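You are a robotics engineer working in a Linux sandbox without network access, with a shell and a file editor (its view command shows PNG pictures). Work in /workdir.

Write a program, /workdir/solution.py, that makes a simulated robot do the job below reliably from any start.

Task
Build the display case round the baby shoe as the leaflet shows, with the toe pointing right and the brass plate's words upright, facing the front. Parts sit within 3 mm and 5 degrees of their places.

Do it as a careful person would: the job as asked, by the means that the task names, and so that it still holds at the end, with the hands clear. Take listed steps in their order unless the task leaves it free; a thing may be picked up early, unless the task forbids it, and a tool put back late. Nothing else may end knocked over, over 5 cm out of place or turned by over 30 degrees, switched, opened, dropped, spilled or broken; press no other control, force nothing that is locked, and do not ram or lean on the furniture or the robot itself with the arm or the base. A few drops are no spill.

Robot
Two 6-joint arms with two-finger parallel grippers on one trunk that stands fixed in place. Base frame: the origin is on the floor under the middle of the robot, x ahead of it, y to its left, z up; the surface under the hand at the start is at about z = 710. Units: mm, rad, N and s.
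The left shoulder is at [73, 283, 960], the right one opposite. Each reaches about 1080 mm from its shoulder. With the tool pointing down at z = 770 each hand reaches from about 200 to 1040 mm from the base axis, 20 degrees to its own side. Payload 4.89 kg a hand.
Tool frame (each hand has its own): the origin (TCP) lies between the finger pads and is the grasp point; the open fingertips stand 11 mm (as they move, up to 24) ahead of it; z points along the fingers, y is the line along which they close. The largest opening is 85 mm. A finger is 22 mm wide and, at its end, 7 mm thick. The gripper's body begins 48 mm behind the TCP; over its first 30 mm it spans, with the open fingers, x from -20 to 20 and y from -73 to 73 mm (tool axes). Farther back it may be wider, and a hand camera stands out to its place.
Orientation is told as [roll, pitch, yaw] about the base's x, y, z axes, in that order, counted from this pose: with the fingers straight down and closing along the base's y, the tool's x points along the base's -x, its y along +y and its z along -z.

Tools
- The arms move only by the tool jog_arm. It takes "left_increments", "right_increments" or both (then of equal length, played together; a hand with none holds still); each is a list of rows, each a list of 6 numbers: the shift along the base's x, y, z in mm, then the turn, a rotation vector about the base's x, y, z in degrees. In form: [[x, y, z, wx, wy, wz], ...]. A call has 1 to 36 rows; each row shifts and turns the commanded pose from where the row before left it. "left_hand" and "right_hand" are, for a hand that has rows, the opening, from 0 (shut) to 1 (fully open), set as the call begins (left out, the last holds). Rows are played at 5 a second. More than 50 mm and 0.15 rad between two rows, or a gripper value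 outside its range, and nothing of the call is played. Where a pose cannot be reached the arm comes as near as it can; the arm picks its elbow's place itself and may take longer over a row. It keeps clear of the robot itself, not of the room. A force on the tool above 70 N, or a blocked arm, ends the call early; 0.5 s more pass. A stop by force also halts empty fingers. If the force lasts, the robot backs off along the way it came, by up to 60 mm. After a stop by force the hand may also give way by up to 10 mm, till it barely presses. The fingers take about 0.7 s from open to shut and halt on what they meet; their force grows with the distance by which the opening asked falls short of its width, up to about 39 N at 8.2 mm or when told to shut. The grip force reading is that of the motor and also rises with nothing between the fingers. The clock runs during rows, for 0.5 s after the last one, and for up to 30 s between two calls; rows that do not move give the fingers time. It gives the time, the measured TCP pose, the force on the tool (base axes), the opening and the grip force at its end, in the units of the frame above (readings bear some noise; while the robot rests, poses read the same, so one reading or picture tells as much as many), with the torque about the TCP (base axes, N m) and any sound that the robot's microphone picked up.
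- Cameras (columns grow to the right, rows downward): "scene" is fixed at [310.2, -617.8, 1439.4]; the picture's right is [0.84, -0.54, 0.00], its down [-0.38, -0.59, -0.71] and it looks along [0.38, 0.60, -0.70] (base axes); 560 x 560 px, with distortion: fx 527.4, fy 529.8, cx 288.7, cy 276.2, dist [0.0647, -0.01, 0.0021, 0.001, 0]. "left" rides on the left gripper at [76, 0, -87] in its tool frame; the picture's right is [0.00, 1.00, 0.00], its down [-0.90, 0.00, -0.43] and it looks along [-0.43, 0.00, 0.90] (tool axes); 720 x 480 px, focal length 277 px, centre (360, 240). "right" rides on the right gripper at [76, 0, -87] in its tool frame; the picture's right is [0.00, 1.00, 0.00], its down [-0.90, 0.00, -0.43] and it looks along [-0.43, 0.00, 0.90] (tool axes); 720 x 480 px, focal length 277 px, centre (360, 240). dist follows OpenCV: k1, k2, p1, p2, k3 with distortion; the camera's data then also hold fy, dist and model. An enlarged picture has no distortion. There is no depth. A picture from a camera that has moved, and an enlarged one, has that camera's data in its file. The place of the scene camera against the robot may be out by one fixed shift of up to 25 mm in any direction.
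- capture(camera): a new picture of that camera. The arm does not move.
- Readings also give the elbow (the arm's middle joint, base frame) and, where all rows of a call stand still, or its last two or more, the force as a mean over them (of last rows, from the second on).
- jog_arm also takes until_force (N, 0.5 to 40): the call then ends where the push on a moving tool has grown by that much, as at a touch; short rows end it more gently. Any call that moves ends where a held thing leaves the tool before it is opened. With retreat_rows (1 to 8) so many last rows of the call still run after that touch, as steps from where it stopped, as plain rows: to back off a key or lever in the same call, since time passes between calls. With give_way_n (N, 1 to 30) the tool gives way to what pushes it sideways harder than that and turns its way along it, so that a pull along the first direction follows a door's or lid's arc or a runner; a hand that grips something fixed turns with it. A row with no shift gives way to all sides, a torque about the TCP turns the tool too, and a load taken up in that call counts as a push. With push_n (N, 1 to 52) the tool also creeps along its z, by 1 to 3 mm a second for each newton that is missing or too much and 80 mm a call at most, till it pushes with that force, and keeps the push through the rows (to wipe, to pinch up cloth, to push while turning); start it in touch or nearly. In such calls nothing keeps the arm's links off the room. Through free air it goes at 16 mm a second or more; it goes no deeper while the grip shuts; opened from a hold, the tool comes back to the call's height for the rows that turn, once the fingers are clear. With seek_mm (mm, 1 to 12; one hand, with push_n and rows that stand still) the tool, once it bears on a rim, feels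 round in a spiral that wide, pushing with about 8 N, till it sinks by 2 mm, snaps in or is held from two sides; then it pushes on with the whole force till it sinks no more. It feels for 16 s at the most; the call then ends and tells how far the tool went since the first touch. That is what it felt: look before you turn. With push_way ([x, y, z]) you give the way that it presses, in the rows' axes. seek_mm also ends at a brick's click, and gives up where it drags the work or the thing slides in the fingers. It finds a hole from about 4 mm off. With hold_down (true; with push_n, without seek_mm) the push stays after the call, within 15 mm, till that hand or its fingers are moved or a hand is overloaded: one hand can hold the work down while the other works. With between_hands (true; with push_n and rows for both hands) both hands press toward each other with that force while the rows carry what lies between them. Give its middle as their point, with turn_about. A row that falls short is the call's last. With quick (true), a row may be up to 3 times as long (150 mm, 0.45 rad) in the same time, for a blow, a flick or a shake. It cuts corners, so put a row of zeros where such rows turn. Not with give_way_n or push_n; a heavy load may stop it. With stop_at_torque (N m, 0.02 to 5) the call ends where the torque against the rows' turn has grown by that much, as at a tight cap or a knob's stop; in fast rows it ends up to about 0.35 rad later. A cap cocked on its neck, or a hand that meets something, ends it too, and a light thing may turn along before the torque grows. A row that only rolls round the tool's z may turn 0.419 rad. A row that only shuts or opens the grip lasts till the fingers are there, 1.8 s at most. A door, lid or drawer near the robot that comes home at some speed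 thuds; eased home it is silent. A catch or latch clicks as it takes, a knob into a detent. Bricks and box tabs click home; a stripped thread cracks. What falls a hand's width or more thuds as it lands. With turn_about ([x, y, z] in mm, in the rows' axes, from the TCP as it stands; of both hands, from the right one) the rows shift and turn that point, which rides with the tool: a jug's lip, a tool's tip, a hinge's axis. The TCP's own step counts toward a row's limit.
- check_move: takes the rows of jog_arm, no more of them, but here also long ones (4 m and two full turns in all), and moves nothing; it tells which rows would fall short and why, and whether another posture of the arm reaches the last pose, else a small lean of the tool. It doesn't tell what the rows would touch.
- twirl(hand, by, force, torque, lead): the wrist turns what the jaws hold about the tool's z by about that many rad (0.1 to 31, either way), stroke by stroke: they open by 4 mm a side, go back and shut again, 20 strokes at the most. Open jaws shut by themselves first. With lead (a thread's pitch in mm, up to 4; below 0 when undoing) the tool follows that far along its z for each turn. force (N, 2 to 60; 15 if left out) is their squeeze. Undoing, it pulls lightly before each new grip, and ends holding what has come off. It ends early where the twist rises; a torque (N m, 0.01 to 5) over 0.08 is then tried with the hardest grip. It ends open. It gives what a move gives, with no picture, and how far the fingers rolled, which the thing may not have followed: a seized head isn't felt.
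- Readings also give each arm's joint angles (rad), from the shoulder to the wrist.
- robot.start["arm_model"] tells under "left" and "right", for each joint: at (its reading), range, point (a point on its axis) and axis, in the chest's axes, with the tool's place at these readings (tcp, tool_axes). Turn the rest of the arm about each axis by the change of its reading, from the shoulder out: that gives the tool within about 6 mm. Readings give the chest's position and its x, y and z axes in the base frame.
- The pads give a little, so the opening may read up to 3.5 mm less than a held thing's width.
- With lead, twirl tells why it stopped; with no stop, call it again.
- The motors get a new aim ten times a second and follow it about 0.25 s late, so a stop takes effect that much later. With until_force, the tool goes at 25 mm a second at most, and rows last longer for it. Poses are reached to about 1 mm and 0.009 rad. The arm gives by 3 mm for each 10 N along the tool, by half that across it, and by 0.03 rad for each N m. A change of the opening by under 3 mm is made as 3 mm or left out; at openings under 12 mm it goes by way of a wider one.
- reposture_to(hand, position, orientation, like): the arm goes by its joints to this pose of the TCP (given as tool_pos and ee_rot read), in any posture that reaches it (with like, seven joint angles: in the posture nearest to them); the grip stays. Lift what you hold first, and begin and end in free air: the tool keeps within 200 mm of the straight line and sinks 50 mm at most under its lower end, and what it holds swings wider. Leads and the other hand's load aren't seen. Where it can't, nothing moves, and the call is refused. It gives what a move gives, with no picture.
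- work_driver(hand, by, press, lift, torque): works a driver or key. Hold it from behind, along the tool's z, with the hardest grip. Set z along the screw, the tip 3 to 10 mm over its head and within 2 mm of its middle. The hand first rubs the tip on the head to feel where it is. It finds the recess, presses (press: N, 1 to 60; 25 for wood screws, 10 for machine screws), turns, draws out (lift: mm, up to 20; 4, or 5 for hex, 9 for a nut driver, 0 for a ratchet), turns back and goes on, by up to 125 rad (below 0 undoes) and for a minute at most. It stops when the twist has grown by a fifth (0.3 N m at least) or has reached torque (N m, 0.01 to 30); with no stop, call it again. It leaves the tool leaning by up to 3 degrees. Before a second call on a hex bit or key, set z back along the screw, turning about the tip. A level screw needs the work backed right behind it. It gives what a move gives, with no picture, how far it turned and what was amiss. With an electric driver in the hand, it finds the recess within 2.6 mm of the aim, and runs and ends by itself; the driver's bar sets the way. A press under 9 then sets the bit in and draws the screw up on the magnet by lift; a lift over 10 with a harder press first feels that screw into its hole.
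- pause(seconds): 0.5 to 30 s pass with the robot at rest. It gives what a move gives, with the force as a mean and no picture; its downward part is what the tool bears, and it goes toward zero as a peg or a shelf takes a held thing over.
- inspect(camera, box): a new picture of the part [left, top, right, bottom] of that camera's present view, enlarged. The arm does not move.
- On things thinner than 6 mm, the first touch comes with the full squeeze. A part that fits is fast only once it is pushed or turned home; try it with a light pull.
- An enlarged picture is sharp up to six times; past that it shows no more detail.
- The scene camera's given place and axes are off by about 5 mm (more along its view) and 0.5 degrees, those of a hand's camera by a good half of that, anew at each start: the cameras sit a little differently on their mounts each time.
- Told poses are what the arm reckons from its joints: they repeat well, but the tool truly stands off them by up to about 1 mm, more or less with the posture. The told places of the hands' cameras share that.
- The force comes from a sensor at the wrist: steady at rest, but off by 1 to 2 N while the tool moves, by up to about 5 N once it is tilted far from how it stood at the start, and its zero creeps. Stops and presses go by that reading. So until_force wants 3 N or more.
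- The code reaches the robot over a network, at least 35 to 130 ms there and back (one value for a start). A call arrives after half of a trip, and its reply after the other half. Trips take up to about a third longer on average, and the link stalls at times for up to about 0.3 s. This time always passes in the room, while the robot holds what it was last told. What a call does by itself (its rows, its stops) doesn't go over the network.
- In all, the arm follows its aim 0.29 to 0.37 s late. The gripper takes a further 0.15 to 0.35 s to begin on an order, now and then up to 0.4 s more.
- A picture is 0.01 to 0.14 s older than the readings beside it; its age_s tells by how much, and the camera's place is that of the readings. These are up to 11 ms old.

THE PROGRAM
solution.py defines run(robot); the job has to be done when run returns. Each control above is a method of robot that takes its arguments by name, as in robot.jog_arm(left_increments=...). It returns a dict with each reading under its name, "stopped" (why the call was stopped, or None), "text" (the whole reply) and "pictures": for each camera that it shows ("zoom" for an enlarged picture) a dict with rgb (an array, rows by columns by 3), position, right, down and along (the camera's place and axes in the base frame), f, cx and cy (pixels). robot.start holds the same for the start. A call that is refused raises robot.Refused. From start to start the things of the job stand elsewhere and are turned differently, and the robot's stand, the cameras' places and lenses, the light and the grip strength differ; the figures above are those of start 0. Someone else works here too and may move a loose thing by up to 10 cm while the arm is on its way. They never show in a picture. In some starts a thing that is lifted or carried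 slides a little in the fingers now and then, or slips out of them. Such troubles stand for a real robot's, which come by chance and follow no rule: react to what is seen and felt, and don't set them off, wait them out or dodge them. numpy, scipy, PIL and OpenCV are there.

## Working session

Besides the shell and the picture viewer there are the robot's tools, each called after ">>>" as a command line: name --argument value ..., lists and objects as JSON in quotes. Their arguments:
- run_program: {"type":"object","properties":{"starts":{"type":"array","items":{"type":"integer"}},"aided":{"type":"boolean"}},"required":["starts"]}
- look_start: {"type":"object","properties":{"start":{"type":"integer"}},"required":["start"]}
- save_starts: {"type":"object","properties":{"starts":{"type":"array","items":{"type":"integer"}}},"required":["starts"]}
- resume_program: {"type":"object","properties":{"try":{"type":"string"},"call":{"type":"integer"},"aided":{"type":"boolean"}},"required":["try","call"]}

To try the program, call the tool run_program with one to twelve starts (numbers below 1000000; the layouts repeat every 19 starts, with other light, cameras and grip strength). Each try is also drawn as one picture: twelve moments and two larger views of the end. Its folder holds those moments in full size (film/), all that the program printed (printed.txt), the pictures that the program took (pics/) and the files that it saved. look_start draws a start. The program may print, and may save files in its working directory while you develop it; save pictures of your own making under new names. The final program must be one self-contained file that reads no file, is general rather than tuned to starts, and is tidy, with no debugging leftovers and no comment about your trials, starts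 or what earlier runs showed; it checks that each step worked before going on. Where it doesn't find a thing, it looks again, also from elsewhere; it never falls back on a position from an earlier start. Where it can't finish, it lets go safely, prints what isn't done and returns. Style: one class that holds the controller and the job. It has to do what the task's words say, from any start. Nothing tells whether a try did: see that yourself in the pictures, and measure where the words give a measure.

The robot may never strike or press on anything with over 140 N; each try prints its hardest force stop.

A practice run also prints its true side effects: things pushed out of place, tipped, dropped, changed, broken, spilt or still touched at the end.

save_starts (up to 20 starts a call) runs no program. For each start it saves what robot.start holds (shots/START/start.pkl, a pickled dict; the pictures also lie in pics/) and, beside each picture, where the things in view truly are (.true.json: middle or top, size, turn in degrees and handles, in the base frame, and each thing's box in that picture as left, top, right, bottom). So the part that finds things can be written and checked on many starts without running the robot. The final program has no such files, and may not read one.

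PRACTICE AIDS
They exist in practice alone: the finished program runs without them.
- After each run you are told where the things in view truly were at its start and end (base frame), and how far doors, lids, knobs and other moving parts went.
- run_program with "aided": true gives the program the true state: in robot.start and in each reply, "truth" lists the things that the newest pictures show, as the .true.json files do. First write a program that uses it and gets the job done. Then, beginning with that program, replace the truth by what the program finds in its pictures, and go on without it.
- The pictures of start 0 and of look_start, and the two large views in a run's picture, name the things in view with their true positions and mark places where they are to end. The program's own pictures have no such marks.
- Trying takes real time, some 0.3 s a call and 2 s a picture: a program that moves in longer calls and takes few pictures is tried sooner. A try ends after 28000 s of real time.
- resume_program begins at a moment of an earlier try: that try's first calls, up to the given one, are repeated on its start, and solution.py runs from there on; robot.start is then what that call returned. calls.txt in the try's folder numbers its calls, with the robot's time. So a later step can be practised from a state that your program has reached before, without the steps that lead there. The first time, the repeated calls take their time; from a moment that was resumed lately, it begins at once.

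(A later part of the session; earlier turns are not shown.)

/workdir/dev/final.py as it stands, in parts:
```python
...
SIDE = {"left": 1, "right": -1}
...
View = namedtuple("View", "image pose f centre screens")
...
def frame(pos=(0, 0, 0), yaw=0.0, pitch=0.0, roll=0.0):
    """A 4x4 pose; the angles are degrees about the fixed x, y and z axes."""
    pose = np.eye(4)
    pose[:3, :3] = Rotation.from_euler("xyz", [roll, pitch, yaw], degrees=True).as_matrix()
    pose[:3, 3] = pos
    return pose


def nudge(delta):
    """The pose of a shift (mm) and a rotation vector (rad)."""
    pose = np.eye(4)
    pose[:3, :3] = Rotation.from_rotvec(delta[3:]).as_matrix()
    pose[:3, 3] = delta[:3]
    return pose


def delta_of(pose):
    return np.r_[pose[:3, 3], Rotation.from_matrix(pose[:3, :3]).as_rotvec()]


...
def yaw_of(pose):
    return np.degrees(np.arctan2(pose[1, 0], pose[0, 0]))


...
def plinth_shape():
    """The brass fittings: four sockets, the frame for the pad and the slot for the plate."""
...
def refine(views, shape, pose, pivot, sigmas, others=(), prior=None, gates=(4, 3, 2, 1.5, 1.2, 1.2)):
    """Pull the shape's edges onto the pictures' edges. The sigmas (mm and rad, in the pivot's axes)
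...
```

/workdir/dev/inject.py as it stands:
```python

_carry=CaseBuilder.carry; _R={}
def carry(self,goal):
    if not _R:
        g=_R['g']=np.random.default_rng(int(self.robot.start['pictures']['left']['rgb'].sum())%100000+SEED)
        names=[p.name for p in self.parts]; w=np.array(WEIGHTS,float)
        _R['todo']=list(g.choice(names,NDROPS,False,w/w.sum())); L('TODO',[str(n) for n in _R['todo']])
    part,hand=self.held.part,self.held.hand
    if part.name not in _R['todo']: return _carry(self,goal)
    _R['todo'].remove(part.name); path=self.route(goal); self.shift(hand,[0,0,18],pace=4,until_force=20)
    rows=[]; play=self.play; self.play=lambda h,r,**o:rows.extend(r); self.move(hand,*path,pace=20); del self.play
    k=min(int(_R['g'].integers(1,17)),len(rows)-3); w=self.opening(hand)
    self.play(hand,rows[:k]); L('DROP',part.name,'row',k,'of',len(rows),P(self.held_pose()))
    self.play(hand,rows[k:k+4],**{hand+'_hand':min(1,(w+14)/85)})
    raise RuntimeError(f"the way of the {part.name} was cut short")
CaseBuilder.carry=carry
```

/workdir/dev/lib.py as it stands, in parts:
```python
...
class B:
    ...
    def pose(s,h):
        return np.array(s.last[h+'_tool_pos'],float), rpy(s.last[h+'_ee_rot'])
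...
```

```bash
cd /workdir; cat src/50_find.py src/55_plan.py src/35_locate.py
```

```text
    # ------------------------------------------------------------ finding things

    def known(self, *apart):
        """The things that stand somewhere and whose poses can be trusted."""
        names = [item.name for item in apart] + ([self.held.part.name] if self.held else [])
        return [item for item in self.things if not item.lost and item.name not in names]

    def screens(self, *items):
        """What may hide the items."""
        held = [self.held.part] if self.held and self.held.part is not items[0] else []
        return [(other.pose, other.kind.shape.solids) for other in self.known(*items) + held]

    def bodies(self, *apart):
        return [(item.pose, item.kind.bounds) for item in self.known(*apart)]

    @staticmethod
    def lose(item, reason):
        """Marks a thing to be searched for, and gives the error to raise."""
        item.lost, item.fitted = True, False
        return RuntimeError(f"the {item.name} {reason}")

    def note(self, item, pose):
        """Notes a thing's pose; what is built on the plinth or stands on a board goes with it."""
        if item.place is None and item.pose is not None:
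            for part in self.known():
                x, y, z = apply(inv(item.pose), part.pose[:3, 3])
                if part.fitted if item is self.plinth else part.place is not None and max(abs(x) - 150, abs(y) - 120, abs(z) - 7) < 0:
                    part.pose = pose @ inv(item.pose) @ part.pose
        item.pose, item.lost = pose, False

    def match(self, view, item, guess, slack, rise):
        """The pose of a resting thing within the slack (mm) of the guess and within the rise of its height,
        or None if the view doesn't show it. A sheet may lean in its rack."""
        shape, others = item.kind.shape, self.screens(item)
        pivot = inv(guess) @ frame(guess[:3, 3], yaw_of(guess))
        radius = norm(apply(inv(pivot), shape.points)[:, :2], axis=1).max()
        turn, lean = min(0.14, slack / radius), 0.08 if is_sheet(item) and not item.fitted else 0.004
        spans = {0: (slack, slack / 10), 1: (slack, slack / 10), 2: (rise, rise / 2), 4: (lean, 0.02), 5: (turn, turn / 5)}
        pose = sweep([view], shape, guess, pivot, spans, others)
        fit = refine([view], shape, pose, pivot, np.array([slack, slack, rise, 0.004, lean, turn]) / 2, others, guess)
        return fit.pose if self.convincing(view, item, fit, others) else None

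    def convincing(self, view, item, fit, others):
        """Whether the edges fit and, unless nearly all of them do or the thing is in the hand's shade, the colours too."""
        if fit.count < 25 or fit.support < 0.62:
            return False
        return (fit.support > 0.9 or self.held is not None and item is self.held.part
                or paint_match(view, item.kind.shape, fit.pose, others) >= 0.25)

    def recognise(self, hand, item, guess, slack=6.0):
        """Looks for a thing at about the guess, from where the hand is, and notes its pose."""
        rise = 0.3 if item is self.shoe else slack / 2
        levels = self.table[hand] + np.array([0, BOARD_HEIGHT, BOARD_HEIGHT + LID_REST])
        drop = min(corners_of(guess, item.kind.bounds)[:, 2].min() - levels, key=abs)
        if item is not self.plinth and abs(drop) < 4 and tilt_of(guess) < 2:
            guess, rise = shifted(guess, [0, 0, -drop]), 0.3
        pose = self.match(self.look(hand, corners_of(guess, item.kind.bounds, slack)), item, guess, slack, rise)
        if pose is not None:
            self.note(item, pose)
        return pose is not None

    def confirm(self, hand, item, slack=3.0):
        if not self.recognise(hand, item, item.pose, slack):
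            raise self.lose(item, "is not where it should be")

    def scan(self, hand, item, centre, reach):
        """Searches round a point for the plinth, a board or the upright shoe, from where the hand is."""
        view = self.look(hand, [(x, y, TABLE_HEIGHT + z) for x, y in rectangle(reach, reach, *centre[:2]) for z in (0, 80)])
        height = self.table[hand] + (PLINTH_HEIGHT if item is self.plinth else BOARD_HEIGHT)
        yaws = range(0, 360, 4) if item is self.shoe else range(-60, 61, 2)
        others = self.bodies(item, *(self.bases if item is self.shoe else self.parts))
        guesses = [guess for guess in search(view, item.kind.outline, centre, reach, [frame((0, 0, height), yaw) for yaw in yaws], 12)
                   if all(gap((guess, item.kind.bounds), other) > -3 for other in others)]
        return any(self.recognise(hand, item, guess, 8.0) for guess in guesses[:4])

    def locate(self, part, centre):
        """Searches round a point for a part that may lie any way round, and then looks at it closely."""
        shape, others = part.kind.shape, self.screens(part)
        rivals = self.bodies(part, *self.bases)

        def plausible(fit, views, support):
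            return (fit.support > support and fit.count > 100 and inside(apply(fit.pose, shape.points), rivals, 1.5).mean() < 0.65
                    and np.mean([paint_match(view, shape, fit.pose, others) for view in views]) > 0.22)

        def merit(fit):
            return lettering(close, shape, fit.pose, others) if part is self.plate else fit.count * (fit.support - 0.5)

        wide = self.look_round([(x, y, TABLE_HEIGHT + z) for x, y in rectangle(135, 135, *centre[:2]) for z in (0, 70)], 330)
        guesses = hunt(wide, part.kind.outline, centre, 170, self.bodies(part)) + ([] if part.pose is None else [part.pose])
        fits = sorted((hone(wide, shape, guess, others) for guess in guesses), key=lambda fit: -fit.support)
        for rough in [fit for fit in fits if plausible(fit, wide, 0.78)][:2]:
            close = self.look_round(corners_of(rough.pose, part.kind.bounds, 8), 300)
            fits = [hone(close, shape, rough.pose @ alias, others) for alias in part.kind.aliases]
            fits = [fit for fit in fits if plausible(fit, close, 0.75)]
            if fits:
                self.note(part, max((max(fits, key=merit).pose @ turn for turn in part.kind.turns), key=lambda pose: pose[2, 2]))
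                part.fitted = self.in_place(part)
                return True
        return False

    def find(self, item):
        """Searches where the thing was last seen and then the whole table."""
        areas = [(x, y) for y in (0, 240, -240, 480, -480) for x in (850, 620)]
        if item.pose is not None:
            areas = [item.pose[:2, 3], *sorted(areas, key=lambda area: norm(area - item.pose[:2, 3]))]
        for centre in areas:
            if item.place is not None:
                if self.locate(item, centre):
                    return
                continue
            hand = self.nearer_hand(centre)
            for yaw in (0, 50):
                self.travel(hand, self.vantage(hand, [*centre, TABLE_HEIGHT + 20], 450, -SIDE[hand] * yaw))
                self.set_jaws(hand, FULL_OPENING)
                if self.scan(hand, item, centre, 230):
                    return
        raise RuntimeError(f"the {item.name} is nowhere to be seen")

    def calibrate(self, hand):
        """Finds how the camera really sits on the hand, from views of the plinth from several sides."""
        for _ in range(3):
            sights = []
            for yaw, pitch in ((0, -25), (0, 0), (45, 0), (90, 0), (80, -25), (40, -25)):
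                self.travel(hand, self.vantage(hand, apply(self.plinth.pose, [-10, 0, 0]), 300, -SIDE[hand] * yaw, pitch))
                view = self.look(hand, apply(self.plinth.pose, self.plinth.kind.shape.points))
                rough = self.match(view, self.plinth, self.plinth.pose, 10.0, 5.0)
                if rough is not None:
                    fit = refine([view], self.plinth.kind.shape, rough, np.eye(4), np.array([5, 5, 5, 0.02, 0.02, 0.02]))
                    sights.append((view.pose, fit.pose))

            def misses(x):
                return np.concatenate([delta_of(inv(frame(x[6:9], x[9])) @ camera @ nudge(x[:6]) @ inv(camera) @ seen)
                                       * [1, 1, 1, 200, 200, 200] for camera, seen in sights] + [x[:3] / 20])

            if len(sights) >= 4:
                result = least_squares(misses, np.r_[np.zeros(6), self.plinth.pose[:3, 3], yaw_of(self.plinth.pose)])
                if np.abs(result.fun).max() < 1.5:
                    self.lens_offset[hand] = self.lens_offset[hand] @ nudge(result.x[:6])
                    self.note(self.plinth, frame(result.x[6:9], result.x[9]))
                    self.table[hand] = result.x[8] - PLINTH_HEIGHT
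                    return
            self.find(self.plinth)
        raise RuntimeError(f"the {hand} camera could not be calibrated")

    def survey(self, hand):
        """Calibrates a hand's camera on the plinth and finds the board on its side, with the parts on it."""
        self.calibrate(hand)
        board, centre = self.boards[hand], apply(self.plinth.pose, [-60, SIDE[hand] * 300, 0])
        self.travel(hand, frame((centre[0] - 130, centre[1] - SIDE[hand] * 30, 1060), 0, -12))
        if not self.scan(hand, board, centre, 220):
            self.find(board)
        packed = [part for part in self.parts if part.home and part.home[0] == hand]
        for part in packed:
            self.note(part, board.pose @ frame(part.home[1]))
        for part in packed:
            part.lost = not self.recognise(hand, part, part.pose)
        if self.shoe.lost:
            self.scan(hand, self.shoe, board.pose[:2, 3], 180)

    def in_place(self, part):
        """Whether the part was last seen in its place. Only the shoe has nothing to guide it there and must be
        judged finely. Heights are seen less well, and the ends of a pane are hidden in the grooves."""
        middle = frame(corners_of(np.eye(4), part.kind.bounds).mean(0))
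        finely = part is self.shoe and not self.posts[0].fitted
        leeway = [1.9, 1.9, 3] if finely else [2.8, 8 if is_pane(part) else 2.8, 4]
        misses = [delta_of(inv(self.plinth.pose @ part.place @ spin @ middle) @ part.pose @ middle) for spin in part.kind.turns]
        return any(norm(miss[:3] / leeway) < 1 and np.degrees(norm(miss[3:])) < (3 if finely else 4) for miss in misses)

    def review(self, base):
        """Looks whether the plinth or a board, and the parts on and round it, are still where they were."""
        hand = self.nearer_hand(base.pose[:3, 3])
        self.travel(hand, self.vantage(hand, apply(base.pose, [0, 0, 30]), 380, yaw_of(base.pose) - SIDE[hand] * 30, -10))
        self.set_jaws(hand, FULL_OPENING)
        self.confirm(hand, base, 6.0)
        eye = (self.read_pose(hand) @ self.mount(hand))[:3, 3]
        for part in self.known(*self.bases):
            points = apply(part.pose, part.kind.shape.points)
            covered = np.any([hidden(eye, points, *screen, 1.0) for screen in self.screens(part)], 0).mean() > 0.6
            if min(self.known(*self.parts), key=lambda other: norm((other.pose - part.pose)[:2, 3])) is base and not covered:
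                part.lost = not self.recognise(hand, part, part.pose, 3.0) or part.fitted and not self.in_place(part)
                part.fitted &= not part.lost

    # ------------------------------------------------------------ planning

    def clear(self, bodies, least, *apart):
        """Whether the bodies keep so far from the table and from all known things."""
        table = np.eye(4), np.array([solid(3000, 3000, 0, min(self.table.values()))])
        return all(gap(body, obstacle) > least for obstacle in (table, *self.bodies(*apart)) for body in bodies)

    def can_work(self, hand, pose):
        """Whether the hand reaches the pose, and also the height at which it carries a part over the others."""
        return self.in_reach(hand, pose) and self.in_reach(hand, raised(backed(pose), min(pose[2, 3] + 125, 950)))

    def has_room(self, hand, part, grip, pose, least):
        """Whether the hand can come to the pose from above and close its jaws there."""
        stops = [pose, backed(pose), shifted(backed(pose), [0, 0, 40]), shifted(backed(pose), [0, 0, 80])]
        bodies = [body for stop in stops for body in self.arm(hand, stop, grip.opening)]
        return self.clear([*bodies, (pose, hand_solids(grip.width))], least, part)

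    @staticmethod
    def effort(hand, pose):
        return abs(SIDE[hand] * yaw_of(pose) + 25) / 100 + (tilt_of(pose) / 50) ** 4

    def takings(self, part, start, holds, least):
        """The ways to take the part from a pose, easiest first, as plans that still lack their end."""
        options = []
        for hand, turn, grip in product(SIDE, part.kind.turns, holds):
            pose = start @ turn @ grip.approach
            if tilt_of(pose) < MAX_TILT:
                cost = grip.rank + self.effort(hand, pose) + 3 * (hand != self.nearer_hand(start[:3, 3]))
                cost += 4 * sum(alike(pose, failed, 15, 20) for failed in self.failed_grips)
                options.append(Plan(cost, hand, start @ turn, grip, None))
        for plan in sorted(options, key=lambda option: option.cost):
            pose = shifted(plan.start @ plan.grip.approach, [0, 0, 2.5 * plan.grip.shallow])
            if self.can_work(plan.hand, pose) and self.has_room(plan.hand, part, plan.grip, pose, least):
                yield plan

    def plan(self, part, takings, ends, least):
        """The easiest way to bring the part to one of the ends, or None."""
        best, lowest = None, np.inf
        ends = [end @ turn for end, turn in product(ends, part.kind.turns)]
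        for cost, hand, start, grip, _ in takings:
            if cost > lowest - 0.5:
                break
            options = [Plan(cost + self.effort(hand, end @ grip.pose), hand, start, grip, end)
                       for end in ends if tilt_of(end @ grip.pose) < MAX_TILT]
            for plan in sorted(options, key=lambda option: option.cost):
                pose = plan.end @ grip.pose
                if plan.cost < lowest and self.can_work(hand, pose) and self.has_room(hand, part, grip, pose, least):
                    best, lowest = plan, plan.cost
        return best

    def rests(self, part):
        """Groups of free poses on the boards to set the part down in, best first."""
        for sites, poses in part.kind.rests:
            group = []
            for (side, site), pose in product(sites, poses):
                corners = corners_of(pose, part.kind.bounds)
                rest = self.boards[side].pose @ shifted(pose, site - np.r_[corners.mean(0)[:2], corners[:, 2].min()])
                if (self.clear([(shifted(rest, [0, 0, 1]), part.kind.bounds)], -LID_SKIRT if part is self.lid else 0.3, part)
                        and self.clear([(rest, part.kind.bounds)], 5, part, *self.boards.values())):
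                    group.append(rest)
            yield group

    def plan_rescue(self, part):
        """A way to stand the part on a board or else to lay it so that a second grip can do that."""
        holds = part.kind.spare_grips
        takings = list(self.takings(part, part.pose, holds, 0.5))
        upright, *halfway = self.rests(part)
        elsewhere = [rest for rest in upright if tilt_of(part.pose) > 10 or norm((rest - part.pose)[:3, 3]) > 15]
        if plan := self.plan(part, takings, elsewhere, 0.5):
            return plan
        for rests in halfway:
            plans = filter(None, (self.plan(part, takings, [rest], 0.5) for rest in rests))
            for plan in sorted(plans, key=lambda option: option.cost):
                if self.plan(part, self.takings(part, plan.end, holds, 0.5), upright, 3.0):
                    return plan
        return None

    def route(self, goal):
        """Poses of the hand that take the held part to the goal, rising as the things on the way call for."""
        part, hand = self.held.part, self.held.hand
        start, end = self.read_pose(hand), goal @ inv(self.held.pose)
        steps = [start, *between(start, shifted(end, [0, 0, start[2, 3] - end[2, 3]]), 20)]
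        heights, height = [], start[2, 3]
        for pose in steps:
            while height < 1100 and not self.clear([(raised(pose, height) @ self.held.pose, part.kind.bounds),
                                                    *self.arm(hand, raised(pose, height), self.opening(hand))], HEADROOM):
                height += 3
            heights.append(height)
        return [raised(pose, height) for pose, height in zip(steps, heights[1:] + [max(height, end[2, 3])])] + [end]



def edges_in_space(views, points):
    """For each point, how well the views agree that an edge runs through it, and the way that edge runs.
    An edge in a picture spans a plane with the eye; the planes of a real edge meet in one line."""
    upper = np.triu_indices(3)
    total = np.zeros((*points.shape[:-1], 6), np.float32)
    for view in views:
        down, right = np.gradient(np.log(view.image + 25), axis=(0, 1))
        rows, columns = np.indices(view.image.shape[:2])[..., None]
        normals = np.stack([right, down, -(right * (columns - view.centre[0]) + down * (rows - view.centre[1])) / view.f], -1)
        normals = (normals @ view.pose[:3, :3].T).astype(np.float32)
        planes = cv2.GaussianBlur((normals[..., upper[0]] * normals[..., upper[1]]).sum(2), (0, 0), 1.0)
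        planes /= planes[..., [0, 3, 5]].sum(2, keepdims=True) + 0.05 ** 2
        planes[[0, -1]] = planes[:, [0, -1]] = 0
        pixels = project(view, points)[0]
        total += np.concatenate([lookup(half, pixels) for half in np.dsplit(planes, 2)], -1)
    likely = total[..., [0, 3, 5]].sum(-1) > 1.8
    tensors = np.zeros((likely.sum(), 3, 3))
    tensors[:, *upper] = total[likely]
    values, vectors = np.linalg.eigh(tensors, "U")
    strength, ways = np.zeros(points.shape[:-1]), np.zeros(points.shape, np.float32)
    strength[likely], ways[likely] = values @ [-6, 1, 1], vectors[:, :, 0]
    return strength, ways


def hunt(views, shape, centre, reach, taken, count=8, step=2.0):
    """The likeliest poses of a shape that may lie any way round, within reach of the centre. Edges of the
    shape are laid on edges found in space, outside the boxes that are taken, and the best tries are honed."""
    ticks = np.arange(-reach, reach, step)
    points = np.stack(np.meshgrid(centre[0] + ticks, centre[1] + ticks, TABLE_HEIGHT + np.arange(2, 200, step), indexing="ij"), -1)
    strength, ways = edges_in_space(views, points)
    found = (strength > 0.52 * len(views)) & (strength > 0.9 * maximum_filter(strength, 3))
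    found[found] = ~inside(points[found], taken, 1.8)
    if not found.any():
        return []
    distance, nearest = distance_transform_edt(~found, step, return_indices=True)
    field = ways[tuple(nearest)] * np.exp(-distance / 24)[..., None].astype(np.float32)
    field[[0, -1]] = field[:, [0, -1]] = field[:, :, -1] = 0
    chance = np.random.default_rng(0)
    some = chance.permutation(len(shape.points))[:64]

    def edge_rate(spins, places):
        cells = (shape.points[some] @ spins.mT + places[:, None] - points[0, 0, 0]) / step
        near = field[tuple(np.clip(np.rint(cells).astype(int), 0, np.array(found.shape) - 1).transpose(2, 0, 1))]
        return ((near * (shape.ways[some] @ spins.mT)).sum(2) ** 6).mean(1) * (cells[..., 2].min(1) > -5)

    def rate(spins, places):
        painted = shape.spots[:, :3] @ spins.mT + places[:, None]
        paint = [colour_match(lookup(view.image, project(view, painted)[0]), shape.spots[:, 3:]) for view in views]
        return edge_rate(spins, places) * (0.5 + np.mean(paint, (0, 2)))

    def along(directions):
        across = np.cross(directions, chance.normal(size=directions.shape))
        across /= norm(across, axis=1, keepdims=True)
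        return np.stack([directions, across, np.cross(directions, across)], 2)

    tries = []
    for _ in range(40):
        ours, theirs = chance.integers(len(shape.points), size=10000), chance.integers(found.sum(), size=10000)
        spins = along(ways[found][theirs] * chance.choice([-1, 1], (10000, 1))) @ along(shape.ways[ours]).mT
        places = points[found][theirs] - (spins @ shape.points[ours, :, None])[..., 0]
        good = np.argsort(edge_rate(spins, places))[-400:]
        tries += [(spins[k], places[k]) for k in good[np.argsort(rate(spins[good], places[good]))[-20:]]]
    spins, places = map(np.array, zip(*tries))
    middle = shape.points.mean(0)
    radius = norm(shape.points - middle, axis=1).max()
    rates = rate(spins, places)
    for size in np.linspace(3, 0.7, 100):
        new_spins = Rotation.from_rotvec(chance.normal(0, 1.5 * size / radius, places.shape)).as_matrix() @ spins
        new_places = places + (spins - new_spins) @ middle + chance.normal(0, size, places.shape)
        new_rates = rate(new_spins, new_places)
        better = new_rates > rates
        spins[better], places[better], rates[better] = new_spins[better], new_places[better], new_rates[better]
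    poses = []
    while len(poses) < count and rates.max() > 0:
        best = rates.argmax()
        poses.append(np.r_[np.c_[spins[best], places[best]], [[0, 0, 0, 1]]])
        middles = places + spins @ middle
        same = np.abs(np.einsum("nij,ij->nj", spins, spins[best])).min(1) > 0.97
        rates[same & (norm(middles - middles[best], axis=1) < 8)] = 0
    return poses


def hone(views, shape, pose, others=()):
    """Fits a shape that may be a few mm and degrees off in any way."""
    pivot = frame(shape.points.mean(0))
    arms = np.abs(apply(inv(pivot), shape.points)).max(0)
    spins = 3 / np.sqrt((arms ** 2).sum() - arms ** 2)
    fit = Fit(pose, 0.0, 0)
    for _ in range(2):
        for axis in np.argsort(arms):
            spans = {other + 3: (spins[other], spins[other] / 6) for other in range(3) if other != axis}
            pose = sweep(views, shape, pose, pivot, {axis: (6, 0.5), **spans}, others)
        new = refine(views, shape, pose, pivot, np.r_[4, 4, 4, spins], others)
        fit, pose = max(fit, new, key=lambda f: f.support), new.pose
    return fit



def lettering(views, shape, pose, others=()):
    """How strongly the band where the plate's words belong is marked: over 1 for words, 1 if no view shows it."""
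    band = np.array([(-1.6, y, z) for z in (19.5, 21, 22.5) for y in np.arange(-27, 27, 0.4)])
    marks = []
    for view in views:
        eye, seen = apply(inv(pose), view.pose[:3, 3]), visible(view, shape, pose, others, band)
        if seen.mean() > 0.5 and eye[0] < -0.3 * norm(eye):
            light = lookup(view.image, project(view, apply(pose, band[seen]))[0]).sum(1) + 10
            marks.append(np.std(light / uniform_filter1d(light, 15)) / 0.12)
    return np.median(marks) if marks else 1.0
```

```bash
cd /workdir; echo "CaseBuilder.carry=carry" >> dev/inject.py; cd dev; cat sm.py; N=14 python sm.py 024
```

```text
"""sm.py run-prefix... : compact summary of logs"""
import sys,glob,re
for pat in sys.argv[1:]:
  for d in sorted(glob.glob(f'/workdir/runs/{pat}*')):
    t=open(d+'/log.txt').read(); out=[]; cur=None
    for l in t.split('\n'):
        if l.startswith(('> install','> rescue')): cur=l[2:]
        if 'BAD' in l: out.append('   '+l.strip().split('[')[0].replace('BAD ',''))
        elif l.startswith(('!!','DROP','> slide','< locate')): out.append('  '+l)
        elif l.startswith('< plan_rescue'): out.append('  '+re.sub(r'\.\d|\[[-\d. ]*\| ','',l[7:]))
        elif l.startswith('< insert False'): out.append(f'  [{cur}] '+l)
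        elif 'STOP' in l and 'touch' not in l: out.append(f'  [{cur}] '+l.strip()[:5]+l[l.index('STOP'):][:90])
        elif 'KEY' in l: out.append(f'  [{cur}] '+l.strip()[:160])
        elif re.match(r'\w*Error',l): out.append('  '+l)
    ch=[(m[0],[float(x) for x in m[1].split()]) for m in re.findall(r'< check (.*?) \[(.*?)\]',t)]
    w=max(ch,key=lambda c:max(map(abs,c[1]))) if ch else None
    print(d.split('/')[-1],len(ch),'checked; worst',w,re.findall(r'real (\d+)',t))
    if out: print('\n'.join(out[:int(__import__('os').environ.get('N',16))]))
024_start131 12 checked; worst ('right pane', [-0.17, -2.49, 0.43, 0.03, -0.14, 0.03]) ['1995']
  [install baby shoe c108] c116 STOP row 4 (right hand): the held thing left the tool
  [install front left post c212] < insert False [-0.    0.16  7.44]
024_start133 12 checked; worst ('lid', [0.46, 0.16, -1.0, 0.11, 0.3, 0.06]) ['2356']
  [install right pane c294] < insert False [-0.94 -0.72 98.76]
  !! c404 the place of the lid is not in order
  < locate True [759.2 -261.5 726.2 | y32.6 t5.0] fitted=False
024_start134 12 checked; worst ('felt pad', [-1.37, 1.15, 1.11, 0.05, -0.15, -0.36]) ['1922']
024_start135 12 checked; worst ('right pane', [-0.17, -0.92, 0.16, 0.02, -0.16, -0.02]) ['2097']
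  < locate True [755.3 -112.0 733.7 | y-7.2 t0.6] fitted=True
024_start136 12 checked; worst ('long pane', [-0.18, 0.09, 1.19, -0.08, -0.2, -0.14]) ['2011']
024_start137 12 checked; worst ('long pane', [0.39, 3.45, 0.08, 0.0, -0.1, -0.27]) ['2078']
   #19 felt pad s=0.62 n=180 p=0.90 
  < locate True [602.1 213.4 716.3 | y-178.2 t1.0] fitted=False
024_start138 12 checked; worst ('left pane', [-0.12, -0.26, 1.15, -0.03, -0.16, -0.62]) ['2608']
   #29 plinth s=0.08 n=923 p=0.59 
  !! c55 the plinth is not where it should be
  [install baby shoe c140] c150 STOP row 16 (right hand): the held thing left the tool
  !! c150 the way of the baby shoe was cut short
  < locate True [741.0 -104.0 749.0 | y-4.0 t23.5] fitted=False
  !! c495 the place of the lid is not in order
  < locate True [829.9 -293.3 722.9 | y14.7 t0.1] fitted=False
024_start139 11 checked; worst ('right pane', [1.54, 0.66, -0.75, -0.02, -0.07, 0.24]) ['2103']
   #102 left pane s=0.60 n=143 p=0.50 
  !! c364 the left pane is not where it should be
  < locate True [741.0 -16.4 735.2 | y90.9 t0.2] fitted=True
024_start140 12 checked; worst ('brass plate', [-0.0, 0.11, -0.92, -0.02, 0.0, -0.37]) ['2142']
  [install long pane c252] < insert False [-1.2   1.05 97.83]
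024_start141 12 checked; worst ('felt pad', [1.25, -0.68, 0.74, -0.01, 0.09, 0.05]) ['2816']
  !! c78 the left camera could not be calibrated
  !! c132 the left camera could not be calibrated
  !! c284 the baby shoe sits off its place
  < locate True [702.8 -194.9 751.5 | y-18.7 t0.2] fitted=False
  > slide_board left c485
  > slide_board left c638
024_start142 12 checked; worst ('baby shoe', [0.03, -1.26, 0.15, -0.0, 0.03, 0.1]) ['2341']
   #29 plinth s=0.31 n=932 p=0.48 
  !! c54 the plinth is not where it should be
  !! c182 the baby shoe sits off its place
  < locate True [836.0 9.2 752.2 | y5.3 t0.3] fitted=False
  [install baby shoe c228] c236 STOP row 4 (left hand): the held thing left the tool
024_start143 12 checked; worst ('brass plate', [0.02, -0.14, -1.05, -0.04, -0.0, -0.31]) ['2022']
```

```bash
cd /workdir/runs; grep -n -B14 -A3 'place of the lid' 024_start133/log.txt | cut -c1-200 | head -40; echo; grep -n -B10 -A1 '! install: the place of the lid' 024_start138/log.txt | cut -c1-200; echo; for d in 024* 022*; do awk '/> install lid/{f=1} f&&/guides/{printf "%s ", $3" "$4}' $d/log.txt; echo $d; done
```

```text
390-  #116 ok  long pane s=1.00 n=220 p=0.50 [727.9 0.3 735.3 | y0.8 t0.2] [-0.5  0.4  1.1 -0.   0.1  0. ]
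391-  #117 ok  back panel s=0.96 n=162 p=0.93 [827.3 0.7 734.5 | y0.9 t0.2] [ 0.2  0.2  0.3 -0.   0.   0.3]
392-> install lid c391
393-    c394 t=751 r d=[0. 0. 0.] at [756.8 -261.7 892.4 | y9.4 t19.9] F [-0.5, 1.2, 0.5] w 38.0 right_hand=0.45 
394-  #118 ok  lid s=1.00 n=248 p=0.86 [761.4 -260.8 723.3 | y9.6 t0.3] [0.4 0.4 0.3 0.  0.2 0. ]
395-    c396 t=756 r d=[  0.64   0.3  -86.61] at [757.2 -261.9 806.1 | y9.4 t19.9] F [-0.4, 0.6, 0.7] w 37.5 
396-  #119 ok  lid s=0.99 n=238 p=0.85 [760.9 -260.4 723.6 | y9.8 t0.3] [-0.4  0.5  0.2  0.2  0.   0.2]
397-    c398 t=758 r d=[-0.17  0.66 -0.08] at [757.2 -261.9 806.1 | y9.4 t19.9] F [-0.7, 0.4, 0.7] w 37.5 
398-    c399 t=762 r d=[ -0.18   0.74 -40.08] at [757.1 -259.7 764.9 | y9.4 t19.9] F [-0.1, 1.4, 1.2] w 37.5 
399-    c400 t=764 r d=[0. 0. 0.] at [757.0 -259.7 765.1 | y9.4 t19.9] F [0.1, 1.1, 1.4] w 24.0 right_hand=0.00 
400-    c401 t=766 r d=[ 0.  0. 18.] at [757.1 -259.8 782.9 | y9.4 t19.8] F [-0.5, 1.0, -1.5] w 24.0 
401-> line_up c402
402-  #120 ok  plinth s=0.78 n=410 p=0.78 [777.1 0.8 734.4 | y0.7 t0.2] [-0.5  0.5 -0.1  0.  -0.  -0. ]
403-  guides r s=0.65 n=121 [ 0.25  0.23 -0.01  0.25]
404:! line_up: the place of the lid is not in order
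405:! install: the place of the lid is not in order
406:!! c404 the place of the lid is not in order
407-> empty_hand c404
408-    c405 t=774 r d=[0. 0. 0.] at [773.6 0.8 894.3 | y0.7 t20.3] F [-0.2, 0.6, -0.9] w 24.0 right_hand=0.00 
409-> set_down c405

460-    c487 t=896 r d=[ -0.11  -0.67 -86.99] at [830.5 -290.9 806.6 | y-0.2 t19.9] F [-0.6, 0.0, 0.6] w 37.8 
461-  #149 ok  lid s=0.97 n=238 p=0.87 [833.0 -291.7 724.2 | y-0.3 t0.6] [-0.8  0.1  0.8  0.1  0.3  0.1]
462-    c489 t=897 r d=[-1.25 -0.51  0.09] at [828.8 -291.2 806.7 | y-0.1 t19.4] F [-0.4, 0.4, 0.5] w 37.8 
463-    c490 t=901 r d=[  0.45  -0.34 -40.01] at [829.1 -291.3 766.7 | y-0.1 t19.4] F [-0.5, 0.0, 0.6] w 37.8 
464-    c491 t=903 r d=[0. 0. 0.] at [829.1 -291.3 766.8 | y-0.2 t19.4] F [-0.6, 0.0, 0.5] w 24.2 right_hand=0.00 
465-    c492 t=906 r d=[ 0.  0. 18.] at [829.4 -291.4 784.3 | y-0.1 t19.4] F [-0.2, 0.5, -1.1] w 24.2 
466-> line_up c493
467-  #150 ok  plinth s=0.63 n=374 p=0.61 [750.0 -21.3 734.2 | y5.2 t0.1] [-0.3 -0.1  0.3  0.  -0.   0. ]
468-  guides r s=0.53 n=124 [-0.4  -0.4   0.   -0.28]
469-! line_up: the place of the lid is not in order
470:! install: the place of the lid is not in order
471-!! c495 the place of the lid is not in order

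s=0.92 n=122 024_start131
s=0.65 n=121 s=0.95 n=120 024_start133
s=0.94 n=104 024_start134
s=0.92 n=124 024_start135
s=0.98 n=95 024_start136
s=0.93 n=116 024_start137
s=0.53 n=124 s=0.95 n=116 024_start138
s=0.94 n=118 024_start139
s=0.92 n=118 024_start140
s=0.96 n=108 024_start141
s=0.92 n=108 024_start142
s=0.95 n=108 024_start143
s=0.89 n=123 022_start112
s=0.95 n=108 022_start114
s=0.89 n=113 s=1.00 n=42 022_start115
s=0.96 n=98 022_start118
s=0.94 n=125 022_start119
s=0.94 n=108 022_start122
s=0.95 n=106 022_start126
s=0.94 n=84 022_start127
s=0.48 n=124 s=0.94 n=124 022_start130
022_start131
```

```bash
cd /workdir/runs; head -90 024_start141/log.txt | cut -c1-170
```

```text
> find plinth c0
    c3 t=10 r d=[0. 0. 0.] at [805.3 1.5 1083.3 | y0.1 t6.1] F [0.2, 0.2, 0.2] w 85.2 right_hand=1.00 
  #1 ok  plinth s=0.86 n=1133 p=0.96 [829.2 -233.6 732.6 | y-17.4 t0.1] 
> survey right c5
> calibrate right c5
  #2 ok  plinth s=0.95 n=1129 p=0.93 [828.2 -233.7 733.8 | y-17.4 t0.1] [-1.  -0.4  1.2  0.1  0.   0.1]
  #3 ok  plinth s=0.98 n=1134 p=0.97 [828.5 -233.8 733.5 | y-17.4 t0.2] [-0.6 -0.4  0.9  0.1  0.1 -0. ]
  #4 ok  plinth s=0.94 n=1138 p=0.97 [827.6 -233.1 733.4 | y-17.5 t0.1] [-1.7 -0.   0.8  0.   0.  -0. ]
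  #5 ok  plinth s=0.92 n=1137 p=0.97 [826.3 -233.6 733.3 | y-17.4 t0.1] [-2.8 -0.9  0.7 -0.   0.  -0. ]
  #6 ok  plinth s=0.95 n=1123 p=0.97 [826.5 -233.3 734.1 | y-17.4 t0.1] [-2.7 -0.5  1.5  0.   0.1  0.1]
  #7 ok  plinth s=0.95 n=1133 p=0.97 [827.6 -233.2 734.1 | y-17.4 t0.2] [-1.7 -0.1  1.5  0.1  0.1  0. ]
< calibrate [-0.18 -1.04 -0.57  0.01 -0.12 -0.09] [827.2 -234.7 733.5 | y-17.4 t0.0]
  #8 ok  right board s=0.78 n=122 p=0.90 [737.6 -487.6 717.3 | y-6.6 t0.0] 
  #9 ok  brass plate s=1.00 n=96 p=0.78 [615.8 -544.1 717.4 | y-6.6 t0.5] [ 0.4 -0.   0.1 -0.  -0.5 -0.1]
  #10 ok  lid s=1.00 n=248 p=0.90 [817.0 -497.3 722.5 | y-6.6 t0.0] [-0.  -0.6  0.2 -0.  -0.  -0.1]
  #11 ok  baby shoe s=0.98 n=139 p=0.85 [663.0 -395.9 717.5 | y-103.5 t0.0] 
> survey left c24
> calibrate left c24
  #12 ok  plinth s=0.90 n=1129 p=0.95 [831.9 -236.1 731.3 | y-17.5 t0.3] [ 4.9  0.  -2.2 -0.1  0.3 -0.1]
  #13 ok  plinth s=0.95 n=1131 p=0.95 [832.8 -236.8 729.1 | y-17.5 t0.4] [ 6.  -0.3 -4.3 -0.2 -0.4 -0.1]
  #14 ok  plinth s=0.94 n=1133 p=0.97 [829.6 -239.5 728.5 | y-17.5 t0.3] [ 3.7 -3.9 -5.  -0.3 -0.1 -0.1]
  #15 ok  plinth s=0.95 n=1126 p=0.99 [825.6 -240.6 729.2 | y-17.6 t0.4] [ 0.2 -6.2 -4.3 -0.3  0.2 -0.2]
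  #16 ok  plinth s=0.94 n=1126 p=0.98 [826.8 -240.6 728.9 | y-17.6 t0.4] [ 1.4 -5.7 -4.6 -0.4  0.1 -0.2]
  #17 ok  plinth s=0.93 n=1131 p=0.95 [830.5 -239.7 729.0 | y-17.5 t0.4] [ 4.7 -3.8 -4.4 -0.3 -0.1 -0.1]
> find plinth c37
    c40 t=65 r d=[0. 0. 0.] at [821.6 -231.7 1085.5 | y0.0 t0.2] F [0.2, 0.1, 0.5] w 85.2 right_hand=1.00 
  #18 ok  plinth s=0.93 n=1134 p=0.97 [827.1 -234.6 733.4 | y-17.4 t0.0] [-0.1  0.1 -0.1  0.   0.  -0. ]
  #19 ok  plinth s=0.90 n=1129 p=0.96 [831.8 -236.1 731.3 | y-17.5 t0.3] [ 4.9 -0.1 -2.  -0.1  0.3 -0.1]
  #20 ok  plinth s=0.95 n=1131 p=0.95 [832.9 -236.8 729.1 | y-17.5 t0.4] [ 6.2 -0.4 -4.3 -0.2 -0.4 -0.1]
  #21 ok  plinth s=0.93 n=1134 p=0.95 [829.6 -239.4 728.5 | y-17.5 t0.3] [ 3.8 -3.8 -4.8 -0.3 -0.1 -0.1]
  #22 ok  plinth s=0.95 n=1126 p=0.99 [825.5 -240.5 729.1 | y-17.6 t0.4] [ 0.3 -6.2 -4.2 -0.3  0.2 -0.2]
  #23 ok  plinth s=0.93 n=1126 p=0.98 [826.7 -240.6 728.8 | y-17.5 t0.4] [ 1.4 -5.9 -4.5 -0.4  0.1 -0.1]
  #24 ok  plinth s=0.93 n=1152 p=0.95 [830.5 -239.9 729.0 | y-17.5 t0.4] [ 4.9 -4.1 -4.3 -0.4 -0.1 -0.1]
> find plinth c55
    c58 t=99 r d=[0. 0. 0.] at [820.5 -231.6 1085.7 | y0.0 t0.2] F [-0.2, 0.2, 0.0] w 85.2 right_hand=1.00 
  #25 ok  plinth s=0.93 n=1134 p=0.98 [827.4 -234.7 733.2 | y-17.4 t0.0] [ 0.3 -0.  -0.2  0.  -0.  -0. ]
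  #26 ok  plinth s=0.89 n=1129 p=0.96 [831.8 -236.2 730.9 | y-17.5 t0.3] [ 4.7 -0.1 -2.3 -0.1  0.3 -0.1]
  #27 ok  plinth s=0.95 n=1131 p=0.96 [833.1 -237.0 729.1 | y-17.5 t0.4] [ 6.2 -0.5 -4.1 -0.2 -0.4 -0.1]
  #28 ok  plinth s=0.94 n=1134 p=0.96 [829.6 -239.6 728.5 | y-17.5 t0.3] [ 3.6 -4.  -4.7 -0.4 -0.1 -0.1]
  #29 ok  plinth s=0.95 n=1126 p=0.99 [825.8 -240.6 729.2 | y-17.6 t0.4] [ 0.2 -6.1 -4.  -0.3  0.2 -0.2]
  #30 ok  plinth s=0.93 n=1126 p=0.99 [826.9 -240.6 729.0 | y-17.6 t0.4] [ 1.3 -5.8 -4.2 -0.4  0.1 -0.1]
  #31 ok  plinth s=0.93 n=1152 p=0.95 [830.6 -239.8 729.0 | y-17.5 t0.4] [ 4.7 -4.  -4.2 -0.4 -0.1 -0.1]
> find plinth c73
    c76 t=133 r d=[0. 0. 0.] at [821.8 -231.9 1085.7 | y0.0 t0.0] F [-0.3, 0.1, 0.6] w 85.2 right_hand=1.00 
  #32 ok  plinth s=0.94 n=1134 p=0.97 [827.2 -234.6 733.2 | y-17.4 t0.0] [-0.1  0.   0.  -0.   0.  -0. ]
! calibrate: the left camera could not be calibrated
! survey: the left camera could not be calibrated
!! c78 the left camera could not be calibrated
> survey left c78
> calibrate left c78
  #33 ok  plinth s=0.90 n=1129 p=0.95 [831.8 -235.9 730.8 | y-17.5 t0.3] [ 4.8  0.1 -2.4 -0.1  0.3 -0.1]
  #34 ok  plinth s=0.95 n=1131 p=0.95 [832.8 -236.7 729.2 | y-17.5 t0.4] [ 6.  -0.4 -4.1 -0.2 -0.4 -0.1]
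  #35 ok  plinth s=0.94 n=1134 p=0.95 [829.7 -239.5 728.4 | y-17.5 t0.3] [ 3.8 -3.9 -4.9 -0.3 -0.1 -0.1]
  #36 ok  plinth s=0.94 n=1126 p=0.99 [826.0 -240.6 728.9 | y-17.6 t0.4] [ 0.6 -6.1 -4.4 -0.3  0.2 -0.1]
  #37 ok  plinth s=0.94 n=1126 p=0.99 [826.9 -240.7 728.6 | y-17.6 t0.4] [ 1.5 -5.9 -4.6 -0.4  0.1 -0.1]
  #38 ok  plinth s=0.94 n=1152 p=0.95 [830.6 -239.9 729.1 | y-17.5 t0.4] [ 4.8 -4.1 -4.1 -0.4 -0.1 -0.1]
> find plinth c91
    c94 t=167 r d=[0. 0. 0.] at [821.7 -231.5 1085.5 | y0.0 t0.1] F [-0.1, 0.4, -0.2] w 85.2 right_hand=1.00 
  #39 ok  plinth s=0.92 n=1134 p=0.97 [827.3 -234.7 733.2 | y-17.4 t0.0] [ 0.1 -0.1 -0.  -0.  -0.   0. ]
  #40 ok  plinth s=0.93 n=1129 p=0.95 [833.0 -236.6 729.3 | y-17.5 t0.4] [ 6.  -0.2 -3.9 -0.2 -0.3 -0.1]
  #41 ok  plinth s=0.89 n=1131 p=0.96 [831.9 -236.1 731.0 | y-17.5 t0.3] [ 4.8  0.  -2.3 -0.1  0.3 -0.1]
  #42 ok  plinth s=0.94 n=1155 p=0.96 [829.7 -239.5 728.5 | y-17.5 t0.4] [ 3.7 -3.9 -4.7 -0.4 -0.1 -0.1]
  #43 ok  plinth s=0.95 n=1126 p=0.99 [825.7 -240.5 729.0 | y-17.6 t0.4] [ 0.2 -6.  -4.3 -0.3  0.2 -0.2]
  #44 ok  plinth s=0.93 n=1126 p=0.99 [826.7 -240.7 728.6 | y-17.5 t0.4] [ 1.2 -5.9 -4.6 -0.4  0.1 -0.1]
  #45 ok  plinth s=0.94 n=1152 p=0.96 [830.6 -239.9 729.0 | y-17.5 t0.4] [ 4.7 -4.  -4.2 -0.4 -0.1 -0.1]
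> find plinth c109
    c112 t=202 r d=[0. 0. 0.] at [821.8 -231.8 1086.2 | y0.0 t0.4] F [0.1, 0.1, 0.5] w 85.2 right_hand=1.00 
  #46 ok  plinth s=0.93 n=1134 p=0.97 [827.1 -234.7 733.2 | y-17.4 t0.0] [-0.2 -0.   0.   0.   0.  -0. ]
  #47 ok  plinth s=0.90 n=1129 p=0.96 [831.7 -236.0 730.9 | y-17.5 t0.3] [ 4.7  0.1 -2.3 -0.1  0.3 -0.1]
  #48 ok  plinth s=0.95 n=1131 p=0.96 [833.0 -236.6 729.1 | y-17.5 t0.4] [ 6.2 -0.1 -4.2 -0.2 -0.4 -0.1]
  #49 ok  plinth s=0.93 n=1134 p=0.96 [829.5 -239.4 728.5 | y-17.5 t0.4] [ 3.7 -3.8 -4.7 -0.4 -0.1 -0.1]
  #50 ok  plinth s=0.94 n=1126 p=0.99 [825.7 -240.6 729.1 | y-17.6 t0.4] [ 0.4 -6.1 -4.2 -0.3  0.2 -0.2]
  #51 ok  plinth s=0.93 n=1126 p=0.98 [826.7 -240.6 728.9 | y-17.6 t0.4] [ 1.3 -5.8 -4.3 -0.4  0.1 -0.1]
  #52 ok  plinth s=0.93 n=1152 p=0.94 [830.7 -239.9 729.1 | y-17.5 t0.4] [ 4.9 -3.9 -4.1 -0.4 -0.1 -0.1]
> find plinth c127
    c130 t=236 r d=[0. 0. 0.] at [821.4 -231.7 1085.4 | y0.0 t0.2] F [0.3, 0.1, 0.3] w 85.2 right_hand=1.00 
  #53 ok  plinth s=0.94 n=1134 p=0.97 [827.4 -234.6 733.1 | y-17.4 t0.0] [ 0.3  0.1 -0.1  0.   0.  -0. ]
! calibrate: the left camera could not be calibrated
! survey: the left camera could not be calibrated
!! c132 the left camera could not be calibrated
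> survey left c132
> calibrate left c132
  #54 ok  plinth s=0.90 n=1129 p=0.94 [831.9 -236.1 731.2 | y-17.5 t0.3] [ 4.7 -0.  -1.9 -0.2  0.3 -0.1]
  #55 ok  plinth s=0.95 n=1131 p=0.96 [833.0 -236.6 728.8 | y-17.5 t0.4] [ 5.9 -0.2 -4.3 -0.2 -0.4 -0.1]
  #56 ok  plinth s=0.94 n=1133 p=0.95 [829.8 -239.6 728.5 | y-17.5 t0.3] [ 3.7 -4.  -4.6 -0.4 -0.1 -0.1]
  #57 ok  plinth s=0.94 n=1126 p=0.99 [825.8 -240.6 729.0 | y-17.6 t0.4] [ 0.2 -6.2 -4.1 -0.3  0.2 -0.2]
  #58 ok  plinth s=0.93 n=1126 p=0.99 [826.8 -240.6 728.8 | y-17.6 t0.4] [ 1.2 -5.9 -4.3 -0.4  0.1 -0.1]
  #59 ok  plinth s=0.93 n=1152 p=0.95 [830.5 -239.5 729.2 | y-17.5 t0.4] [ 4.4 -3.8 -3.9 -0.4 -0.1 -0.1]
> find plinth c145
    c148 t=270 r d=[0. 0. 0.] at [821.9 -231.8 1086.1 | y0.0 t0.4] F [0.4, 0.6, 0.0] w 85.2 right_hand=1.00 
```

```bash
cd /workdir/dev; cat ov.py; cat > t_cal.py <<'E'
import sys,pickle,glob,re
from final import *
np.set_printoptions(suppress=True,linewidth=200,precision=2)
def load(d,n):
    t=pickle.load(open(f'{d}/v{n:03d}.pkl','rb')); return View(cv2.imdecode(t[0],1).astype(np.float32),*t[1:5]),*t[5:]
shape=plinth_shape()
for d in sorted(glob.glob('/workdir/runs/'+sys.argv[1]+'*')):
    txt=open(d+'/log.txt').read()
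    for hand in SIDE:
        blk=txt.split('> calibrate '+hand)[1]; ns=[int(n) for n in re.findall(r'#(\d+) ok  plinth',re.split(r'\n[<>!]',blk)[0])]
        sights=[]
        for n in ns:
            view,name,pose,*_=load(d,n)
            sights.append((view.pose,refine([view],shape,pose,np.eye(4),np.array([5,5,5,.02,.02,.02])).pose))
        def misses(x):
            return np.concatenate([delta_of(inv(frame(x[6:9], x[9])) @ camera @ nudge(x[:6]) @ inv(camera) @ seen)* [1, 1, 1, 200, 200, 200] for camera, seen in sights] + [x[:3] / 20])
        r=least_squares(misses,np.r_[np.zeros(6),pose[:3,3],yaw_of(pose)])
        print(d[-8:],hand[0],len(ns),'max',np.abs(r.fun[:-3].reshape(-1,6)).max(0),'x',r.x[:6]*[1,1,1,57,57,57],r.x[6:])
E
python t_cal.py 024
```

```text
"""ov.py rundir n n n ... : overlays"""
from core import *
ITEMS={t.name:t for t in [make_plinth(),make_board('left'),make_board('right'),*make_parts()]}
def ld(run,n):
    jpg,pose,f,c,sc,name,fit,prev,others,held=pickle.load(open(f'{run}/v{int(n):03d}.pkl','rb'))
    return View(cv2.imdecode(jpg,1).astype(np.float32),pose,f,c,sc),name,fit,prev,others,held
if __name__=='__main__':
    import os
    run=sys.argv[1] if '/' in sys.argv[1] else glob.glob(f'/workdir/runs/{sys.argv[1]}')[0]; ims=[]
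    for n in sys.argv[2:]:
        v,name,fit,prev,others,held=ld(run,n.rstrip('r'))
        im=draw(v,[] if n.endswith('r') else [(ITEMS[name].kind.shape,fit,others)],1,1.25); cv2.putText(im,f'{n} {name}',(5,20),0,.7,(255,255,0),2); ims.append(im)
    if len(ims)>4: ims=[cv2.resize(i,None,fx=.7,fy=.7,interpolation=cv2.INTER_AREA) for i in ims]
    show(ims,3 if len(ims)>4 else min(2,len(ims)))
start131 l 6 max [0.11 0.09 0.19 0.15 0.11 0.07] x [-0.29  0.42 -2.06 -0.02 -0.05 -0.16] [749.01 -77.19 734.5   -1.69]
start131 r 6 max [0.09 0.12 0.15 0.26 0.34 0.07] x [ 2.84 -4.02 -3.01  0.21 -0.23 -0.11] [749.63 -76.19 735.12  -1.71]
start133 l 6 max [0.17 0.13 0.23 0.29 0.25 0.14] x [-2.39 -0.98 -1.64  0.19  0.09 -0.07] [777.37   0.43 734.68   0.73]
start133 r 6 max [0.27 0.19 0.24 0.23 0.27 0.11] x [ 2.49 -1.27  0.55  0.06  0.03 -0.17] [777.03   0.87 734.06   0.67]
start134 l 6 max [0.12 0.19 0.32 0.26 0.21 0.11] x [-0.01  2.42  2.55 -0.   -0.2  -0.03] [914.09  44.77 733.59  -3.84]
start134 r 6 max [0.18 0.11 0.15 0.26 0.34 0.08] x [ 3.5  -1.24 -2.16  0.16 -0.39 -0.25] [914.37  44.37 733.89  -4.02]
start135 l 6 max [0.13 0.24 0.12 0.15 0.12 0.08] x [ 0.62 -0.8   2.13  0.28 -0.07  0.03] [ 755.47 -111.65  733.93   -6.91]
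start135 r 6 max [0.18 0.16 0.11 0.19 0.34 0.05] x [ 5.32 -1.74  2.85  0.31 -0.28  0.17] [ 755.36 -111.5   734.68   -7.04]
start136 l 6 max [0.12 0.14 0.31 0.36 0.46 0.08] x [ 1.96  1.14 -3.27 -0.06  0.4  -0.09] [835.86 -58.43 734.23  -2.36]
start136 r 6 max [0.13 0.15 0.24 0.26 0.36 0.12] x [ 3.46 -1.69  1.86 -0.04 -0.05 -0.19] [835.62 -58.66 733.89  -2.39]
start137 l 6 max [0.09 0.2  0.21 0.35 0.21 0.08] x [-1.72  2.3  -2.47 -0.19  0.58  0.04] [763.76 -39.88 734.07   2.14]
start137 r 6 max [0.22 0.11 0.3  0.2  0.29 0.06] x [ 1.51 -2.2   6.28  0.16 -0.06  0.03] [763.57 -39.09 733.27   2.03]
start138 l 6 max [0.14 0.11 0.15 0.19 0.33 0.1 ] x [-1.54  1.73  0.27  0.08  0.04  0.11] [824.84 -19.36 733.75   4.98]
start138 r 6 max [0.27 0.18 0.1  0.17 0.24 0.06] x [-0.36 -2.11 -2.66 -0.06  0.11 -0.31] [824.83 -19.38 734.03   5.12]
start139 l 6 max [0.15 0.15 0.35 0.46 0.43 0.09] x [-1.64  1.77 -2.15  0.07  0.18 -0.11] [ 742.16 -105.38  735.16    0.73]
start139 r 6 max [0.16 0.15 0.28 0.32 0.2  0.07] x [ 0.1  -3.99 -1.28  0.21 -0.04 -0.02] [ 743.3  -105.41  734.45    0.62]
start140 l 6 max [0.09 0.26 0.35 0.42 0.45 0.12] x [ 2.32 -0.52 -2.13  0.2  -0.2   0.19] [835.18 115.7  734.68  -1.05]
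start140 r 6 max [0.11 0.16 0.3  0.34 0.2  0.13] x [ 0.6   0.08  4.56 -0.13 -0.25  0.11] [834.45 116.52 733.24  -1.22]
start141 l 6 max [0.63 0.18 1.97 0.51 2.14 0.17] x [-0.59 -0.48 -5.51  0.2   0.33  0.1 ] [ 827.02 -235.1   731.89  -17.37]
start141 r 6 max [0.2  0.17 0.18 0.16 0.4  0.06] x [-0.16 -1.03 -0.58  0.01 -0.13 -0.09] [ 827.21 -234.67  733.49  -17.41]
start142 l 6 max [0.23 0.2  0.29 0.2  0.35 0.06] x [-1.88  0.24 -4.52 -0.07  0.1  -0.06] [881.67  16.33 734.24   4.1 ]
start142 r 6 max [0.14 0.09 0.19 0.24 0.27 0.04] x [ 1.31 -1.56 -5.01  0.1  -0.14 -0.1 ] [881.57  16.53 733.48   3.96]
start143 l 6 max [0.19 0.16 0.16 0.22 0.25 0.1 ] x [ 3.36  3.75 -3.74  0.12  0.55  0.02] [ 785.38 -108.06  734.25   -4.49]
start143 r 6 max [0.19 0.15 0.2  0.24 0.31 0.06] x [-1.86 -1.39  1.    0.2   0.28  0.29] [ 785.92 -108.55  734.27   -4.7 ]
```

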